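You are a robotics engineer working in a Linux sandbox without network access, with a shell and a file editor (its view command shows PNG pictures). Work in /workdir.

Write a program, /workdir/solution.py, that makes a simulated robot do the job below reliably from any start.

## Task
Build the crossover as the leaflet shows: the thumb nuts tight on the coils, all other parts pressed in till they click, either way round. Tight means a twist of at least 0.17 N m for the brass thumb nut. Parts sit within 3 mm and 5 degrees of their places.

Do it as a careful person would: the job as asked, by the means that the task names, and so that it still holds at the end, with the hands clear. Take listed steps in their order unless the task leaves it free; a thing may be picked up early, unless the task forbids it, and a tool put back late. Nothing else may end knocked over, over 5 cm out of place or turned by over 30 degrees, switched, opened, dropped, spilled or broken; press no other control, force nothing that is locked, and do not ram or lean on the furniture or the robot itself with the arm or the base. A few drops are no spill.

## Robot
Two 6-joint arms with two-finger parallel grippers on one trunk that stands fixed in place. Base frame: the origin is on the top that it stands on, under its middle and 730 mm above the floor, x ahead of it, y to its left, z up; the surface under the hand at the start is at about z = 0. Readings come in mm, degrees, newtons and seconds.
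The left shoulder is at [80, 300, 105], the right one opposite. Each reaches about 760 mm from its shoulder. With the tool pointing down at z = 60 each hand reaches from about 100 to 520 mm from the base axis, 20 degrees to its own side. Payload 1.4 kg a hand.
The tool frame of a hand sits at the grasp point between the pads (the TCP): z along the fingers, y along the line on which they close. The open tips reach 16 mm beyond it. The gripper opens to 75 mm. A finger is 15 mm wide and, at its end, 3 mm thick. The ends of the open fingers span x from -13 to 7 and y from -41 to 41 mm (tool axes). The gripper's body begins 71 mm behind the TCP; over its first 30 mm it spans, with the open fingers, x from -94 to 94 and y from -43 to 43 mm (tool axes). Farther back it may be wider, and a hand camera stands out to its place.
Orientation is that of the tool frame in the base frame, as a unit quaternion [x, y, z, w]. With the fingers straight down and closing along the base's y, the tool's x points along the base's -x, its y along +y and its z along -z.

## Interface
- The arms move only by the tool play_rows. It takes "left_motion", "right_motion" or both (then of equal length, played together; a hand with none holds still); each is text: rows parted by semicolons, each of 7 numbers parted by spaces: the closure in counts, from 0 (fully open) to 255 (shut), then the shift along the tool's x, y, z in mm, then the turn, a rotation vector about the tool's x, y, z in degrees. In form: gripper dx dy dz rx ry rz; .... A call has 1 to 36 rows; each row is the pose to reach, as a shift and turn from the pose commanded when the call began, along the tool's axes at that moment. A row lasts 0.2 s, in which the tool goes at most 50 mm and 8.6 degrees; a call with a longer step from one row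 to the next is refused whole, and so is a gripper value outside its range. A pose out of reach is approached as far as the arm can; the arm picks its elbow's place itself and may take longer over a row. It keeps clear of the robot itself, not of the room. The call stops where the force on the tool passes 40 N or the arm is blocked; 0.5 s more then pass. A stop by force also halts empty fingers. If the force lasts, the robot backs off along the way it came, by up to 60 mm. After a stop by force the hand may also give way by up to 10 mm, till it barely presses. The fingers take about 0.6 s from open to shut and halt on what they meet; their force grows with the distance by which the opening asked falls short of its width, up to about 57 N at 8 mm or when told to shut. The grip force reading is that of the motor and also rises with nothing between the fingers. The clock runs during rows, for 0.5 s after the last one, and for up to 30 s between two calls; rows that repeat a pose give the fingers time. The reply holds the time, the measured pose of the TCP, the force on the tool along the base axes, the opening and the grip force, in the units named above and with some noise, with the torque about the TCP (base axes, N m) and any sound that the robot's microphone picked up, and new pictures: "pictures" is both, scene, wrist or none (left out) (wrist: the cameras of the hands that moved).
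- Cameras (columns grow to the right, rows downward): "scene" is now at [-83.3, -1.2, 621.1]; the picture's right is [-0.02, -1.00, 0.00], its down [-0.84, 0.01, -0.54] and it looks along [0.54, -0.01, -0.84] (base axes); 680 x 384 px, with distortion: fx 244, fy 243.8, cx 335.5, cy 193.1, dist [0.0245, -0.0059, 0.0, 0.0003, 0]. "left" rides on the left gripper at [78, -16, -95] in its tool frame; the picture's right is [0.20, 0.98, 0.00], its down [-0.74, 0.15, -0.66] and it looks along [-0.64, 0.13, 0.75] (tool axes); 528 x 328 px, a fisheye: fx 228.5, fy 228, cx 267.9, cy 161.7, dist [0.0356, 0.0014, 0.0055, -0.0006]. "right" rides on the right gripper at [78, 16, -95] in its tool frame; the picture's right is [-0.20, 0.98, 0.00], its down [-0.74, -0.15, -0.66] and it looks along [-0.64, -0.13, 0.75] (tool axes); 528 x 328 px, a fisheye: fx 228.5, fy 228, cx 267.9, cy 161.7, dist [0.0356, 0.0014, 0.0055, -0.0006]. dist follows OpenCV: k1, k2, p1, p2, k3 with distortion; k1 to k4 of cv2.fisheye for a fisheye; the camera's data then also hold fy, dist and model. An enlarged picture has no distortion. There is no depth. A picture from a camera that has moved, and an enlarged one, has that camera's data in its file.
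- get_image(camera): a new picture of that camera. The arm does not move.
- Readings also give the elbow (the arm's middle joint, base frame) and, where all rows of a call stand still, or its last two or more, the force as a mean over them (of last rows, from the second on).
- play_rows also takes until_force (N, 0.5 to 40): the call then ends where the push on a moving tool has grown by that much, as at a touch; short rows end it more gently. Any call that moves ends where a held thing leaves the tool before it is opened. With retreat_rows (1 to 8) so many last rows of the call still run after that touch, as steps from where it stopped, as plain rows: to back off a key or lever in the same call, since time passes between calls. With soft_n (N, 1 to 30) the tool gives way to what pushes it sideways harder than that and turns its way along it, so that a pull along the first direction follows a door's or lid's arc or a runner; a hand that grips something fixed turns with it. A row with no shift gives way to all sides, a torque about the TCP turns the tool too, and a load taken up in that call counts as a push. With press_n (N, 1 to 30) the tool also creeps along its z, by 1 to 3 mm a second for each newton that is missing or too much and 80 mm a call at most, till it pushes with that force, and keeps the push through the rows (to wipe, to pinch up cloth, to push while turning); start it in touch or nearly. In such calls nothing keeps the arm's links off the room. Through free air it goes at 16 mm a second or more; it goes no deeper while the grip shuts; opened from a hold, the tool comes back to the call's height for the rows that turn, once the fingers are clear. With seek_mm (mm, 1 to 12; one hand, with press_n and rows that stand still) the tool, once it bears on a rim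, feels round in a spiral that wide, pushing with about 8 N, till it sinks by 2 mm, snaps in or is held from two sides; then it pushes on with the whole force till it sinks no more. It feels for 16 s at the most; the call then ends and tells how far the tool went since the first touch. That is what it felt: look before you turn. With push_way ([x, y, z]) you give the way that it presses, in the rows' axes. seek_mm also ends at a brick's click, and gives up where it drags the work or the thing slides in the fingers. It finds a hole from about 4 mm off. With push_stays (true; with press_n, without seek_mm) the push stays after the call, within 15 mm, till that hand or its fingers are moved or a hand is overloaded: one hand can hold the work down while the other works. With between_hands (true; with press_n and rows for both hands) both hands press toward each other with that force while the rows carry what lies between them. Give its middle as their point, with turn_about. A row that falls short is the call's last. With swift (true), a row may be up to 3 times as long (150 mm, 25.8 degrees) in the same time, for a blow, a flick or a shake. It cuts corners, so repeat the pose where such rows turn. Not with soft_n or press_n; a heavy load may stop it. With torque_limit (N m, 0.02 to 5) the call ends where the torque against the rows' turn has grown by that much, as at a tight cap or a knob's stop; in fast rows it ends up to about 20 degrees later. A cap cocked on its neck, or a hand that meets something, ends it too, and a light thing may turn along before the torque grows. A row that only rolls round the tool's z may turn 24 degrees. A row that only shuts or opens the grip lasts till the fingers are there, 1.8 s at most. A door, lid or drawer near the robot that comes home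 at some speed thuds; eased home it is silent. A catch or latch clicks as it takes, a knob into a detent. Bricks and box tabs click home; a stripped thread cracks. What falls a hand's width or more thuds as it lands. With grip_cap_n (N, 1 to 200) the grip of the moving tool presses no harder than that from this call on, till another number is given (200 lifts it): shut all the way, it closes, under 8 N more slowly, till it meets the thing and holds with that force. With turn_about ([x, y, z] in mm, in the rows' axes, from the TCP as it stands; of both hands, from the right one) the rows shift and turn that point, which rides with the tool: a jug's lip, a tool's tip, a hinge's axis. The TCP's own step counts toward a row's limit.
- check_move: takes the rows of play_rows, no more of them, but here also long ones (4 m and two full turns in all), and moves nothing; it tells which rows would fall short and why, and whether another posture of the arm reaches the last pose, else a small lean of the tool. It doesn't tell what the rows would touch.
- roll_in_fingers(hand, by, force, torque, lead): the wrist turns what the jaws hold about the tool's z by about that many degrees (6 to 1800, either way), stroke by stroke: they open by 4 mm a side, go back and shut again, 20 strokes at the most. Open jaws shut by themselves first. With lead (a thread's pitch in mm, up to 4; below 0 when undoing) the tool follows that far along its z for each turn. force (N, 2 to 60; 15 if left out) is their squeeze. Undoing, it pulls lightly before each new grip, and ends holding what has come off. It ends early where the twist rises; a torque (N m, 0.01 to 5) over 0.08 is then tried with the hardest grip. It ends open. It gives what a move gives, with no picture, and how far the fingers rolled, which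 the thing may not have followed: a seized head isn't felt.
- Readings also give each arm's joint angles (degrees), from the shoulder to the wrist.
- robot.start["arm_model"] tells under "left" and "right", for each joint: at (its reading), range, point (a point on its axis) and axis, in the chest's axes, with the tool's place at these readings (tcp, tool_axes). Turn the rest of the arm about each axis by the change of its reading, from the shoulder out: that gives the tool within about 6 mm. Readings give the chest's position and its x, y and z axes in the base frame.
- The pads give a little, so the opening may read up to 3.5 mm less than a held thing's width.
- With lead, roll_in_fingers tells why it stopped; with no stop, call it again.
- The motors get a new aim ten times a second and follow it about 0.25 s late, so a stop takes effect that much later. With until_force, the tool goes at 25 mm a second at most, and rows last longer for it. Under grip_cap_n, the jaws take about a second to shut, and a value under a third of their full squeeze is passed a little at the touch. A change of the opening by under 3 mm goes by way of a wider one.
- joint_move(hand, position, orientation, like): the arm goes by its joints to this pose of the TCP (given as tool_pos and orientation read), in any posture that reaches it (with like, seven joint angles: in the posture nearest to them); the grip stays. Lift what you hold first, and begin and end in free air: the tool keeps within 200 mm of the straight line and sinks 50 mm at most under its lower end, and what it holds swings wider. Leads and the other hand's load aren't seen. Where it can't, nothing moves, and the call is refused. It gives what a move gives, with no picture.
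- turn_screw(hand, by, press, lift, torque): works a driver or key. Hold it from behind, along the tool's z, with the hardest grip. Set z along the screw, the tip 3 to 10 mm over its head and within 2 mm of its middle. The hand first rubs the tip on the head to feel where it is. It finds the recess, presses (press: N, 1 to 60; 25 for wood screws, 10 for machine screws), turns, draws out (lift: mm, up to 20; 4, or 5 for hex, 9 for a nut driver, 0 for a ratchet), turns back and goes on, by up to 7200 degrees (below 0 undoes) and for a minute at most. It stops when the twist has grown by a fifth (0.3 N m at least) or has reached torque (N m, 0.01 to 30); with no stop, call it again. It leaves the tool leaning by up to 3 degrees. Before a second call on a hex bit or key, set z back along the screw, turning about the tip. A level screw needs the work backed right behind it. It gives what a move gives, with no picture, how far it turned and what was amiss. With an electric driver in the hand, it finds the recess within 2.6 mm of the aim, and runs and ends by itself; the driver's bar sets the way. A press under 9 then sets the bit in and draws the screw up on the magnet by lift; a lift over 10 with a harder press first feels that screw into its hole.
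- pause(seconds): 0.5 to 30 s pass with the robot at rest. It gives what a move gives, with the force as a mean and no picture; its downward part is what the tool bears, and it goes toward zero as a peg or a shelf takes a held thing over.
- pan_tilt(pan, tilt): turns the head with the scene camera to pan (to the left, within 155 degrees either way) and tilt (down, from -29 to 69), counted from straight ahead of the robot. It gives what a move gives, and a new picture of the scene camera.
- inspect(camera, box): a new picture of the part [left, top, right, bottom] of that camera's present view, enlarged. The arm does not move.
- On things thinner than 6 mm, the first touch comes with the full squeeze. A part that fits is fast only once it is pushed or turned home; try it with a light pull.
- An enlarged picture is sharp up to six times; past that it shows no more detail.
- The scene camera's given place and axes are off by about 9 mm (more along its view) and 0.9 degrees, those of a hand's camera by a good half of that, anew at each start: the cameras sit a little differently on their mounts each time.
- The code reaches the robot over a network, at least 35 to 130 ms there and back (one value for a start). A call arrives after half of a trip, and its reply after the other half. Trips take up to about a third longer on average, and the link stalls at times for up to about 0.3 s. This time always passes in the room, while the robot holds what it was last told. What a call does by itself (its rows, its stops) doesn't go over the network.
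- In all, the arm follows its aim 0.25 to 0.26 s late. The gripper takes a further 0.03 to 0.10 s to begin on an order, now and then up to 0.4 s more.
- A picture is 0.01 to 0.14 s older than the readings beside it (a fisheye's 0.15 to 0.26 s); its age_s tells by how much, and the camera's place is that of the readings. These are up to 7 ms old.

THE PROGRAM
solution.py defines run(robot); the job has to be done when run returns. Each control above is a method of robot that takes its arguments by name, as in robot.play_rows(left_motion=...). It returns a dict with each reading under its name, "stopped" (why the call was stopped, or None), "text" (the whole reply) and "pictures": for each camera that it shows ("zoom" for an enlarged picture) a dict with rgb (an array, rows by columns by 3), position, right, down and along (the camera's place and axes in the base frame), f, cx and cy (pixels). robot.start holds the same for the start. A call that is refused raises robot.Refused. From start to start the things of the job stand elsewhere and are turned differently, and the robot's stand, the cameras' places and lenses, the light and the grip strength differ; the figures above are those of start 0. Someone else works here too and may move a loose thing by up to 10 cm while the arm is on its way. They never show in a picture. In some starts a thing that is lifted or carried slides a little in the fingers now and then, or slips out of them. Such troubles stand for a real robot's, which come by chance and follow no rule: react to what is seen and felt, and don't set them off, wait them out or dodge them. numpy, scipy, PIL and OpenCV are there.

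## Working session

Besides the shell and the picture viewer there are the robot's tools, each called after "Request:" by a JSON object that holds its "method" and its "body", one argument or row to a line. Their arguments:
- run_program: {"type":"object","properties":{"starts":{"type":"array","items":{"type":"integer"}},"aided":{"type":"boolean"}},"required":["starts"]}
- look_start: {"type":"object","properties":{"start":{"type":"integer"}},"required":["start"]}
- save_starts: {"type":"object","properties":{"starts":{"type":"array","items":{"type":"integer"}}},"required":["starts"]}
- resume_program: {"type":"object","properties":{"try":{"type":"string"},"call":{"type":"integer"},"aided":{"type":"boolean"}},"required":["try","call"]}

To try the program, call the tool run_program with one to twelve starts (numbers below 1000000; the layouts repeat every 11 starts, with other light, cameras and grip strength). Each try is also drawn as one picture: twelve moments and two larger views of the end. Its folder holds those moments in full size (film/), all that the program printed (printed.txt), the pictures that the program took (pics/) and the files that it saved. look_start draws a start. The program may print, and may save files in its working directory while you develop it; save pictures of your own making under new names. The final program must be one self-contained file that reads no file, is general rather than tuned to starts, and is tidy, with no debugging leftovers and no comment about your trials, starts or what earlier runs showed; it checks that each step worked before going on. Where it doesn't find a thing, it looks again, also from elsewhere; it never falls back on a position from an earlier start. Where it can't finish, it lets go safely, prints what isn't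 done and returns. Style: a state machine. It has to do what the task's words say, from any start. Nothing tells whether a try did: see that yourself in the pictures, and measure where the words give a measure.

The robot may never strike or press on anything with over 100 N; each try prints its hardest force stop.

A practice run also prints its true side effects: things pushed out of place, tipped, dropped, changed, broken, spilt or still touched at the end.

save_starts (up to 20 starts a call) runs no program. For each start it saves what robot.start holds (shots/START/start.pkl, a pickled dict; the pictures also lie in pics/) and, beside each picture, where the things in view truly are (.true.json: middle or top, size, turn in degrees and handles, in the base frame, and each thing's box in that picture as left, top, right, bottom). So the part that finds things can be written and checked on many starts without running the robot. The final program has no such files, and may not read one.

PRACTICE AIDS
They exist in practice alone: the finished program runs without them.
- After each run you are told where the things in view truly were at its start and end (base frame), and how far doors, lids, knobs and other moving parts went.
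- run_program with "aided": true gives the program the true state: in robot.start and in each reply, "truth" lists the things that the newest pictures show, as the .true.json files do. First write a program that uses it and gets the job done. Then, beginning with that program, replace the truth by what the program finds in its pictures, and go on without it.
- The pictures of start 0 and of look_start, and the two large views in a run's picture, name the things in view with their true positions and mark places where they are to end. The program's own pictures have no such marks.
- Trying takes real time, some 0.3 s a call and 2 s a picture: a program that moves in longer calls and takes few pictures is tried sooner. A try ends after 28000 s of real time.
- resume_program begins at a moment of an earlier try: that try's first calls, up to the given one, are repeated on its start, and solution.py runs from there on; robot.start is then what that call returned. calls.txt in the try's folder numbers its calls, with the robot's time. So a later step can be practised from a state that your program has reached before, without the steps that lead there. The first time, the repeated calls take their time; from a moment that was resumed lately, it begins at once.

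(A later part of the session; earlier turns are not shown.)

View /workdir/v/m.png

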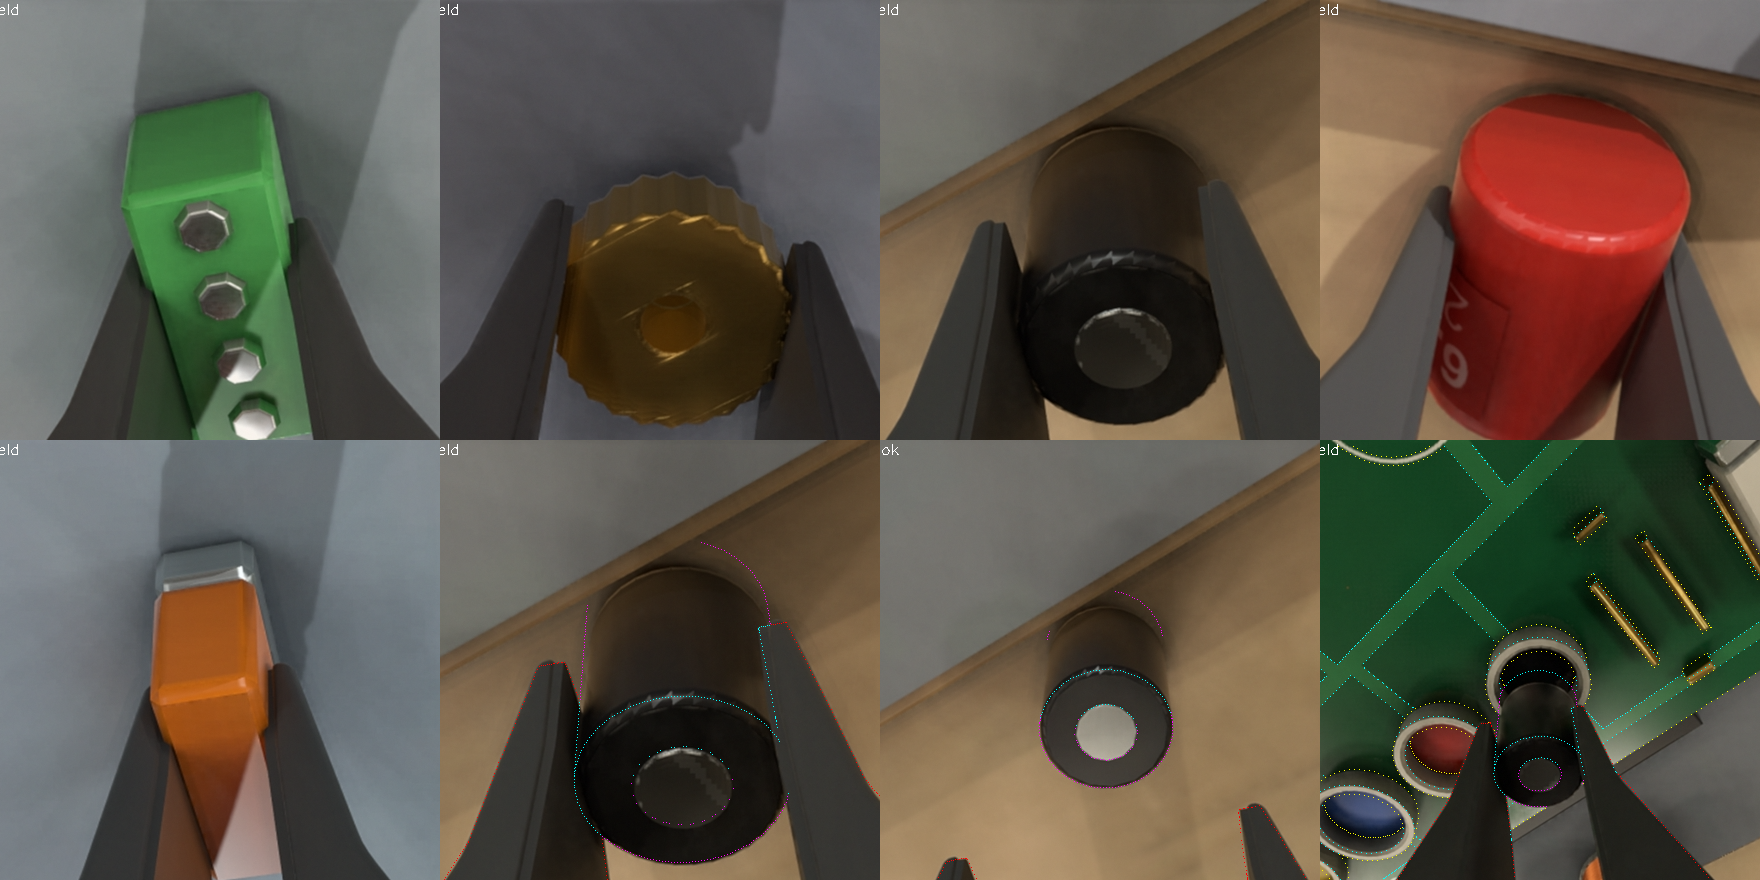

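```bash
cd /workdir; wc -l src/*.py; cat src/a_geometry.py src/b_solids.py src/c_things.py
```

```text
   181 src/a_geometry.py
   119 src/b_solids.py
   232 src/c_things.py
   214 src/d_vision.py
   209 src/e_finding.py
    90 src/f_room.py
   265 src/g_arm.py
   145 src/h_planner.py
    69 src/i_head.py
   580 src/j_job.py
  2104 total
import functools
import itertools
from collections import Counter
from dataclasses import dataclass

import cv2
import numpy as np
from numpy.linalg import inv as inverse
from scipy import ndimage
from scipy.optimize import least_squares
from scipy.spatial import ConvexHull
from scipy.spatial.transform import Rotation

# ----------------------------------------------------------------------------
# Geometry. Poses are 4 x 4 matrices; lengths are in mm, angles in degrees.
# ----------------------------------------------------------------------------

X, Y, Z = np.eye(3)
DOWN = np.diag([-1.0, 1.0, -1.0])
HANDS = ("left", "right")


def pose(rotation=None, position=(0, 0, 0)):
    matrix = np.eye(4)
    matrix[:3, 3] = position
    if rotation is not None:
        matrix[:3, :3] = rotation
    return matrix


def shift(x=0.0, y=0.0, z=0.0):
    return pose(None, (x, y, z))


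def turn(vector):
    """Rotation matrix of a rotation vector."""
    return cv2.Rodrigues(np.radians(np.asarray(vector, float)))[0]


def spin(x=0.0, y=0.0, z=0.0):
    return pose(turn((x, y, z)))


def turn_vector(rotation):
    return Rotation.from_matrix(rotation[..., :3, :3]).as_rotvec(degrees=True)


def step_of(matrix):
    """The shift and the turn of one pose or of a stack of them."""
    return np.concatenate([matrix[..., :3, 3], turn_vector(matrix)], -1)


def motion(step):
    """The pose of a shift step[:3] and a turn step[3:]."""
    return pose(turn(step[3:]), step[:3])


def apply(matrix, points):
    return np.asarray(points, float) @ matrix[:3, :3].T + matrix[:3, 3]


def norm(vector):
    return np.linalg.norm(vector, axis=-1)


def unit(vector):
    vector = np.asarray(vector, float)
    return vector / np.maximum(norm(vector), 1e-9)[..., None]


def angle_between(a, b):
    return float(np.degrees(np.arccos(np.clip(unit(a) @ unit(b), -1, 1))))


def wrap(angle, period=360.0):
    return (angle + period / 2) % period - period / 2


def align(a, b):
    """The smallest rotation that takes direction a to direction b."""
    axis = np.cross(a, b)
    if norm(axis) < 1e-6:
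        axis = np.cross(a, X if abs(a[0]) < 0.9 else Y)
    return turn(unit(axis) * angle_between(a, b))


def nudge(matrix, step, pivot):
    """The pose after a world shift step[:3] and a turn step[3:] about the pivot."""
    rotation = turn(step[3:])
    return pose(rotation, pivot + step[:3] - rotation @ pivot) @ matrix


def difference(a, b, pivot):
    """The step that nudges pose b into pose a."""
    delta = a @ inverse(b)
    return np.r_[apply(delta, pivot) - pivot, turn_vector(delta)]


def blend(a, b, share):
    return nudge(a, share * difference(b, a, a[:3, 3]), a[:3, 3])


class Kinematics:
    """Closed-form kinematics of one arm, taken from the robot's own arm model.

    The joints are swing, shoulder, elbow, wrist pitch, wrist yaw and roll.
    """

    JOINTS = [0, 1, 3, 4, 5, 6]

    def __init__(self, model, chest):
        self.at = np.array(model["at"])[self.JOINTS]
        self.low, self.high = np.array(model["range"])[self.JOINTS].T
        self.points = apply(chest, np.array(model["point"])[self.JOINTS])
        self.axes = unit(np.array(model["axis"])[self.JOINTS] @ chest[:3, :3].T)
        tool_axes = Rotation.from_matrix(np.array(model["tool_axes"]).T).as_matrix()
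        self.home = chest @ pose(tool_axes, model["tcp"])
        base, shoulder, elbow, pitch, yaw, roll = self.points
        wrist = roll + self.axes[5] * ((yaw - roll) @ self.axes[5])
        out = np.cross(self.axes[1], Z)
        self.base = np.r_[base[:2], shoulder[2]]
        self.shoulder_out = (shoulder - base) @ out
        links = np.array([elbow - shoulder, pitch - elbow, wrist - pitch])
        self.lengths = norm(links)
        self.wrist_in_tool = apply(inverse(self.home), wrist)
        self.signs = np.array([self.axes[0, 2], 1, 1, 1, -self.axes[4] @ out,
                               self.axes[5] @ self.home[:3, 2]]).round()
        self.zero = self.at - self.signs * self._angles(self.home[None])[0]
        self.twists = np.zeros((6, 4, 4))
        self.twists[:, :3, :3] = np.cross(np.eye(3), self.axes[:, None])
        self.twists[:, :3, 3] = np.cross(self.points, self.axes)

    def _angles(self, tools):
        rotation = tools[:, :3, :3]
        wrist = rotation @ self.wrist_in_tool + tools[:, :3, 3] - self.base
        swing = np.arctan2(wrist[:, 1], wrist[:, 0])
        out = np.stack([np.cos(swing), np.sin(swing), 0 * swing], 1)
        side = np.cross(Z, out)
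        along = rotation[:, :, 2]
        yaw = -np.arcsin(np.clip((along * side).sum(1), -1, 1))
        dip = np.arctan2(-along[:, 2], (along * out).sum(1))
        back = -np.sin(dip)[:, None] * out - np.cos(dip)[:, None] * Z
        roll = np.arctan2(-(rotation[:, :, 1] * back).sum(1), (rotation[:, :, 0] * back).sum(1))
        upper, fore, hand = self.lengths
        reach = norm(wrist[:, :2]) - self.shoulder_out - hand * np.cos(dip)
        rise = wrist[:, 2] + hand * np.sin(dip)
        cosine = (reach ** 2 + rise ** 2 - upper ** 2 - fore ** 2) / (2 * upper * fore)
        bend = np.arccos(np.where(np.abs(cosine) <= 1, cosine, np.nan))
        lift = np.arctan2(rise, reach) + np.arctan2(fore * np.sin(bend), upper + fore * np.cos(bend))
        return np.degrees(np.stack([swing, -lift, bend, dip + lift - bend, yaw, roll], 1))

    def solve(self, tools):
        """Joint angles for one tool pose or a stack of them; NaN where out of reach."""
        tools = np.asarray(tools)
        joints = self.zero + self.signs * self._angles(tools.reshape(-1, 4, 4))
        return joints.reshape(*tools.shape[:-2], 6)

    def margin(self, joints):
        """Degrees left to the nearest joint limit."""
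        room = np.minimum(joints - self.low, self.high - joints)
        room[..., 2] = np.minimum(room[..., 2], joints[..., 2] - 30)
        return np.nan_to_num(room.min(-1), nan=-90.0)

    def _links(self, joints):
        """How each link has moved from its place in the model."""
        angles = np.radians(joints - self.at)[..., None, None]
        links = np.eye(4) + np.sin(angles) * self.twists + (1 - np.cos(angles)) * (self.twists @ self.twists)
        for joint in range(1, 6):
            links[..., joint, :, :] = links[..., joint - 1, :, :] @ links[..., joint, :, :]
        return links

    def tool(self, joints):
        return self._links(joints)[..., -1, :, :] @ self.home

    def levers(self, joints, point):
        """How fast a point of the tool moves with each joint, in mm to the radian."""
        links = self._links(joints)
        place = links[..., -1:, :3, :] @ (self.home @ np.r_[point, 1])
        axes = (links[..., :3, :3] @ self.axes[..., None])[..., 0]
        pivots = (links[..., :3, :3] @ self.points[..., None])[..., 0] + links[..., :3, 3]
        return np.cross(axes, place - pivots)


# ----------------------------------------------------------------------------
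# Solids: what the things are made of, for predicting pictures and clearances.
# ----------------------------------------------------------------------------

class Hull:
    """The convex hull of some points."""

    def __init__(self, material, points):
        self.material = material
        self.points = np.array(points, float)
        self.planes = np.unique(ConvexHull(self.points).equations.round(5), axis=0)
        on = np.abs(self.points @ self.planes[:, :3].T + self.planes[:, 3]) < 0.02
        pairs = np.argwhere(np.triu(on.astype(int) @ on.T >= 2, 1))
        self.edges, self.sides = self.points[pairs], on[pairs].all(1)
        self.centre = (self.points.min(0) + self.points.max(0)) / 2
        self.bound = norm(self.points - self.centre).max()

    def hit(self, eye, rays):
        """Distance along each ray to the surface, and the normal there."""
        slope = rays @ self.planes[:, :3].T
        with np.errstate(divide="ignore", invalid="ignore"):
            reach = -(self.planes[:, :3] @ eye + self.planes[:, 3]) / slope
        entering = np.where(slope < 0, reach, -np.inf)
        near, far = entering.max(1), np.where(slope >= 0, reach, np.inf).min(1)
        return np.where((near <= far) & (near > 0), near, np.inf), self.planes[entering.argmax(1), :3]

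    def outline(self, eye):
        return self.edges[self.sides @ (self.planes @ np.r_[eye, 1] > 0)]

    def distance(self, points):
        return (points @ self.planes[:, :3].T + self.planes[:, 3]).max(-1)


class Drum:
    """An upright cylinder, a tube if it has a bore."""

    def __init__(self, material, radius, low, high, at=(0, 0), bore=0.0):
        self.material, self.radius, self.bore = material, radius, bore
        self.low, self.high = low, high
        self.centre = np.r_[at, (low + high) / 2]
        self.bound = np.hypot(radius, (high - low) / 2)
        self.points = np.vstack([self._rim(radius, z, 16)[:-1] for z in (low, high)])
        rims = [self._rim(r, z, int(np.clip(5 * r, 16, 120)))
                for r in filter(None, (radius, bore))
                for z in ([high] if high - low < 0.3 else [low, high])]
        self.edges = np.concatenate([np.stack([rim[:-1], rim[1:]], 1) for rim in rims])

    def _rim(self, radius, z, count):
        angles = np.linspace(0, 2 * np.pi, count + 1)
        return np.c_[self.centre[:2] + radius * np.c_[np.cos(angles), np.sin(angles)], 0 * angles + z]

    def hit(self, eye, rays):
        start, flat = eye[:2] - self.centre[:2], rays[:, :2]
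        square = np.maximum((flat ** 2).sum(1), 1e-12)
        closest = -(flat @ start) / square
        with np.errstate(divide="ignore", invalid="ignore"):
            outer, inner = (np.sqrt(closest ** 2 - (start @ start - r ** 2) / square)
                            for r in (self.radius, self.bore))
            ends = (np.array([[self.low], [self.high]]) - eye[2]) / rays[:, 2]
        near = np.maximum(closest - outer, ends.min(0))
        far = np.minimum(closest + outer, ends.max(0))
        in_bore = (np.abs(near - closest) < inner) & (self.bore > 0)
        near = np.where(in_bore, closest + inner, near)
        radial = np.c_[unit(start + np.nan_to_num(near)[:, None] * flat), 0 * near]
        normal = np.where((near == ends.min(0))[:, None], -np.sign(rays[:, 2:]) * Z,
                          np.where(in_bore[:, None], -radial, radial))
        return np.where((near <= far) & (near > 0), near, np.inf), normal

    def outline(self, eye):
        away = eye[:2] - self.centre[:2]
        if norm(away) <= self.radius or self.high - self.low < 0.3:
            return self.edges
        angles = np.arctan2(away[1], away[0]) + np.array([-1, 1]) * np.arccos(self.radius / norm(away))
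        sides = self.centre[:2] + self.radius * np.c_[np.cos(angles), np.sin(angles)]
        return np.concatenate([self.edges, [[[*side, self.low], [*side, self.high]] for side in sides]])

    def distance(self, points):
        offset = points - self.centre
        return np.maximum(norm(offset[..., :2]) - self.radius,
                          np.abs(offset[..., 2]) - (self.high - self.low) / 2)


def box(material, size, low, high, at=(0, 0), bevel=0.0):
    signs = np.array(list(itertools.product((-1, 1), repeat=3)))
    corners = signs[:, None] * (np.r_[size, high - low] / 2 - bevel * (1 - np.eye(3)))
    return Hull(material, np.unique(corners.reshape(-1, 3), axis=0) + np.r_[at, (low + high) / 2])


@dataclass
class Body:
    """Solids at a pose."""
    solids: list
    pose: np.ndarray

    def distance(self, points):
        local = apply(inverse(self.pose), points)
        return np.min([solid.distance(local) for solid in self.solids], axis=0)


def cast(bodies, eye, rays):
    """What each ray meets first: depth, body number, material number and normal."""
    depth = np.full(len(rays), np.inf)
    owner, material = np.full((2, len(rays)), -1)
    normal = np.zeros((len(rays), 3))
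    for number, body in enumerate(bodies):
        local_eye, local_rays = apply(inverse(body.pose), eye), rays @ body.pose[:3, :3]
        for solid in body.solids:
            way = solid.centre - local_eye
            chosen = np.flatnonzero((local_rays @ way) ** 2 >= way @ way - solid.bound ** 2)
            if len(chosen):
                reach, facing = solid.hit(local_eye, local_rays[chosen])
                nearer = reach < depth[chosen]
                chosen = chosen[nearer]
                depth[chosen], owner[chosen] = reach[nearer], number
                material[chosen] = MATERIALS.index(solid.material)
                normal[chosen] = facing[nearer] @ body.pose[:3, :3].T
    return depth, owner, material, normal


# ----------------------------------------------------------------------------
# The kit. The board's frame lies in the middle of its top: x away from the
# robot, y to the left. A part's frame lies in its middle, z up.
# ----------------------------------------------------------------------------

PALETTE = {
    "mat": (113, 117, 125), "wood": (134, 113, 90), "board": (36, 80, 54), "white": (200, 195, 188),
    "black": (37, 36, 36), "brass": (120, 92, 40), "copper": (124, 64, 30), "green": (71, 136, 75),
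    "orange": (200, 106, 40), "yellow": (161, 131, 33), "blue": (46, 71, 128), "red": (135, 43, 38),
    "trace": (52, 112, 72), "steel": (140, 141, 142), "finger": (50, 49, 51), "bore": (62, 56, 46),
}
MATERIALS = list(PALETTE)
METALS = ("brass", "copper", "steel")


def colour_of(rgb):
    """Log brightness and two coordinates of hue, which count for more since shade leaves them alone."""
    basis = np.array([[1 / 3, 1 / 3, 1 / 3], [3 ** 0.5, 0, -3 ** 0.5], [-1, 2, -1]], np.float32)
    return np.log(np.asarray(rgb, np.float32) + 10) @ basis.T


COLOURS = colour_of(list(PALETTE.values()))

BOARD_SIZE, MAT_SIZE = (160, 310), (330, 740)
MAT_TOP, TABLE_TOP = -11.1, -22.1
WORK_LOW, WORK_HIGH = np.array([-290, -420]), np.array([290, 400])
TABLE_SIDES = (-420, 384)
STUDS = {"large coil": (40, 85), "medium coil": (40, 8), "small coil": (40, -60)}
COILS = {"large coil": (29, 30), "medium coil": (24, 26), "small coil": (19, 22)}
RINGS = {"yellow": (-37, 95), "blue": (-37, 47), "red": (-37, 3), "black": (-37, -36)}
CANS = {"yellow": (17, 45), "blue": (14.5, 40), "red": (12, 35), "black": (10.5, 30)}
CLIPS = [(-40, -72), (-40, -105)]
TERMINALS = [(0, 139), (0, -139)]
FUSE_HOLDER = (48, -112)
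STUD_END, RING_HEIGHT, WALL_HEIGHT = 11.0, 8.0, 6.0


def board_solids():
    solids = [box("board", BOARD_SIZE, -1.6, 0), box("wood", BOARD_SIZE, MAT_TOP, -1.6)]
    solids += [box("trace", (4.8, 240), 0, 0.03, (x, 0)) for x in (1.7, -68.2)]
    solids += [Drum("steel", 2.7, 0, 0.8, (72 * a, 147 * b)) for a in (-1, 1) for b in (-1, 1)]
    for name, (x, y) in STUDS.items():
        radius, height = COILS[name]
        solids += [Drum("brass", 3.1, height, height + STUD_END, (x, y)),
                   Drum("board", 3.0, 0, height, (x, y)),
                   Drum("white", radius + 1.5, 0, 0.06, (x - 0.25, y), radius - 0.2),
                   box("trace", (36, 4.8), 0, 0.03, (21, y))]
    for colour, (x, y) in RINGS.items():
        radius = CANS[colour][0] + 0.35
        solids += [Drum("white", radius + 4, 0, RING_HEIGHT, (x, y), radius),
                   Drum(colour, radius, 0, 0.1, (x, y)), box("trace", (70, 4.8), 0, 0.03, (-33, y))]
    for (x, y), side in itertools.product(CLIPS, (-1, 1)):
        solids += [box("brass", (30, 2.4), 0, WALL_HEIGHT, (x, y + 7.65 * side)),
                   box("brass", (2.4, 8), 0, WALL_HEIGHT, (x + 25.6 * side, y))]
    sockets = [(*at, 36.9, 16.9) for at in TERMINALS] + [(*FUSE_HOLDER, 10.9, 28.9)]
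    for (x, y, length, width), side in itertools.product(sockets, (-1, 1)):
        solids += [box("black", (length + 4, 2), 0, WALL_HEIGHT, (x, y + side * (width / 2 + 1))),
                   box("black", (2, width), 0, WALL_HEIGHT, (x + side * (length / 2 + 1), y))]
    return solids


def mat_solids():
    """The mat on its panel, with the cradle that holds the board."""
    length, width = np.array(MAT_SIZE) / 2

    def outline(inset, heights):
        corner = [(20 * np.cos(a) - 20 - inset, 20 * np.sin(a) - 20 - inset) for a in np.radians([0, 45, 90])]
        return [(a * (length + x), b * (width + y), z)
                for x, y in corner for a in (-1, 1) for b in (-1, 1) for z in heights]

    solids = [Hull("mat", outline(1.5, (MAT_TOP - 1, MAT_TOP))), Hull("wood", outline(0, (TABLE_TOP, MAT_TOP - 0.5)))]
    for side in (-1, 1):
        solids += [box("black", (6, 124), MAT_TOP, MAT_TOP + 8, (84 * side, 0)),
                   box("black", (64, 6), MAT_TOP, MAT_TOP + 8, (0, 159 * side))]
    return solids


def table_solids():
    """The table over a dark floor."""
    right, left = TABLE_SIDES
    return [box("wood", (1200, left - right), TABLE_TOP - 20, TABLE_TOP, (100, (left + right) / 2)),
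            box("black", (20000, 20000), -760, -750)]


def leaflet_solids():
    """A slanted card with its props. Its frame lies in the middle of its foot."""
    return [Hull("white", [(x, y, z) for y in (-211, 211) for x, z in ((0, 0), (0, 8), (146, 264), (146, 0))])]


def coil_solids(radius, height):
    top = height / 2
    return [Drum("white", radius, top - 1.5, top, bore=3.5), Drum("white", radius, -top, 1.5 - top, bore=3.5),
            Drum("copper", radius - 1.4, 1.5 - top, top - 1.5), Drum("bore", 3.5, 0.1 - top, top - 0.1)]


def nut_solids():
    return [Drum("brass", 12.2, -1.2, 9.1, bore=3.3), Drum("brass", 6.3, -6.3, -1.2),
            Drum("brass", 9, -9.5, -6.3, bore=3.3), Drum("bore", 3.3, -9.4, 9.0)]


def can_solids(colour, radius, height):
    top = height / 2 - 0.4
    return [Drum(colour, radius, -top, top), Drum("steel", 0.47 * radius, top + 0.3, top + 0.4)]


def resistor_solids():
    return [box("white", (39, 12), -8.5, 8.5, bevel=0.6),
            *(box("steel", (4.5, 12), -8.5, 8.5, (x, 0), 0.6) for x in (-21.75, 21.75))]


def terminal_solids():
    return [box("green", (36, 16), -10, 10, bevel=0.6),
            *(Drum("steel", 2.55, 9.7, 11, (x, 0)) for x in (-13.5, -4.5, 4.5, 13.5))]


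def fuse_solids():
    return [box("orange", (28, 10), -5.5, 11, bevel=0.6), box("steel", (28, 10), -11, -5.5, bevel=0.6)]


@dataclass(eq=False)
class Kind:
    """A kind of part. A reversible one may go in upside down; handle is the height at which it is held."""
    name: str
    size: tuple
    solids: list
    reversible: bool = False
    handle: float = 0.0

    def __post_init__(self):
        self.round = self.size[0] == self.size[1]
        self.spins = np.array([spin(z=angle) for angle in range(0, 360, 15 if self.round else 180)])
        self.symmetries = np.concatenate([self.spins, self.spins @ spin(x=180)][:1 + self.reversible])
        self.points = np.vstack([solid.points for solid in self.solids])
        self.bound = norm(self.points).max()
        self.colours = sorted({MATERIALS.index(solid.material) for solid in self.solids
                               if solid.material not in ("steel", "bore")})

    def rests(self, step):
        """The orientations in which it can lie on level ground, the upright ones first."""
        bases = [(np.eye(4), True), (spin(x=90), False)]
        bases += [] if self.reversible else [(spin(x=180), True)]
        bases += [] if self.round else [(spin(y=90), False)]
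        for base, axis_up in bases:
            period = step if axis_up and self.round else 180 if axis_up or self.reversible else 360
            for angle in range(0, period, step):
                yield spin(z=angle) @ base

    def tilt(self, orientation):
        """How far it is from upright."""
        tilt = angle_between(orientation[:3, 2], Z)
        return min(tilt, 180 - tilt) if self.reversible else tilt

    def twin(self, matrix, model):
        """Of the poses that look the same, the one nearest to a model."""
        if self.reversible and matrix[:3, 2] @ model[:3, 2] < 0:
            matrix = matrix @ spin(x=180)
        relative = matrix[:3, :3].T @ model[:3, :3]
        angle = np.degrees(np.arctan2(relative[1, 0] - relative[0, 1], relative[0, 0] + relative[1, 1]))
        return matrix @ spin(z=angle if self.round else 180 * round(angle / 180))

    def below(self, orientation):
        """How far it reaches below its middle."""
        return -(self.points @ orientation[2, :3]).min()

    def levelled(self, matrix, ground):
        """The pose that it falls into on level ground."""
        axes = np.vstack([matrix[:3, :3].T, -matrix[:3, :3].T])
        up = axes[axes[:, 2].argmax()]
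        if self.round and abs(matrix[2, 2]) < 0.7:
            up = unit(Z - matrix[2, 2] * matrix[:3, 2])
        rotation = align(up, Z) @ matrix[:3, :3]
        return pose(rotation, (*matrix[:2, 3], ground + self.below(rotation)))


@dataclass(eq=False)
class Place:
    """Where a part is to end, and how far it slides in to get there."""
    kind: Kind
    at: tuple
    floor: float
    depth: float
    fixing: str
    heading: float = 0.0

    @property
    def pose(self):
        return shift(*self.at, self.floor + self.kind.size[2] / 2) @ spin(z=self.heading)

    @property
    def hover(self):
        """How far above its place a part is carried."""
        return self.depth + 14


def kit_places():
    """The places in the leaflet's order."""
    nut = Kind("thumb nut", (25, 25, 19), nut_solids(), handle=4.0)
    resistor = Kind("resistor", (48, 12, 17), resistor_solids(), reversible=True)
    terminal = Kind("terminal block", (36, 16, 20), terminal_solids())
    fuse = Kind("fuse", (28, 10, 22), fuse_solids())
    places = [Place(Kind(name, (2 * radius, 2 * radius, height), coil_solids(radius, height), True),
                    STUDS[name], 0, height + STUD_END, "loose") for name, (radius, height) in COILS.items()]
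    places += [Place(nut, STUDS[name], height, STUD_END, "thread") for name, (_, height) in COILS.items()]
    places += [Place(resistor, at, 0, WALL_HEIGHT, "click") for at in CLIPS]
    places += [Place(terminal, at, 0, WALL_HEIGHT, "click") for at in TERMINALS]
    places += [Place(fuse, FUSE_HOLDER, 0, WALL_HEIGHT, "click", 90)]
    for colour, (radius, height) in reversed(CANS.items()):
        can = Kind(f"{colour} capacitor", (2 * radius, 2 * radius, height), can_solids(colour, radius, height))
        places.append(Place(can, RINGS[colour], 0, RING_HEIGHT, "click"))
    return places


def ground_level(point):
    """Height of the board, the mat or the table under a point."""
    for size, level in ((BOARD_SIZE, 0.0), (MAT_SIZE, MAT_TOP)):
        if (np.abs(point[:2]) < np.array(size) / 2).all():
            return level
    return TABLE_TOP


def uphill(point, radius):
    """The way towards a step in the ground near a point; zero if there is none."""
    ways = [turn((0, 0, angle)) @ X for angle in range(0, 360, 30)]
    rise = sum(ground_level(point + radius * way) * way for way in ways)
    return unit(rise) if norm(rise) > 1 else np.zeros(3)


BOARD, MAT, TABLE, LEAFLET = board_solids(), mat_solids(), table_solids(), leaflet_solids()
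GROUND, PLACES = MAT + TABLE, kit_places()
KINDS = list(dict.fromkeys(place.kind for place in PLACES))
```

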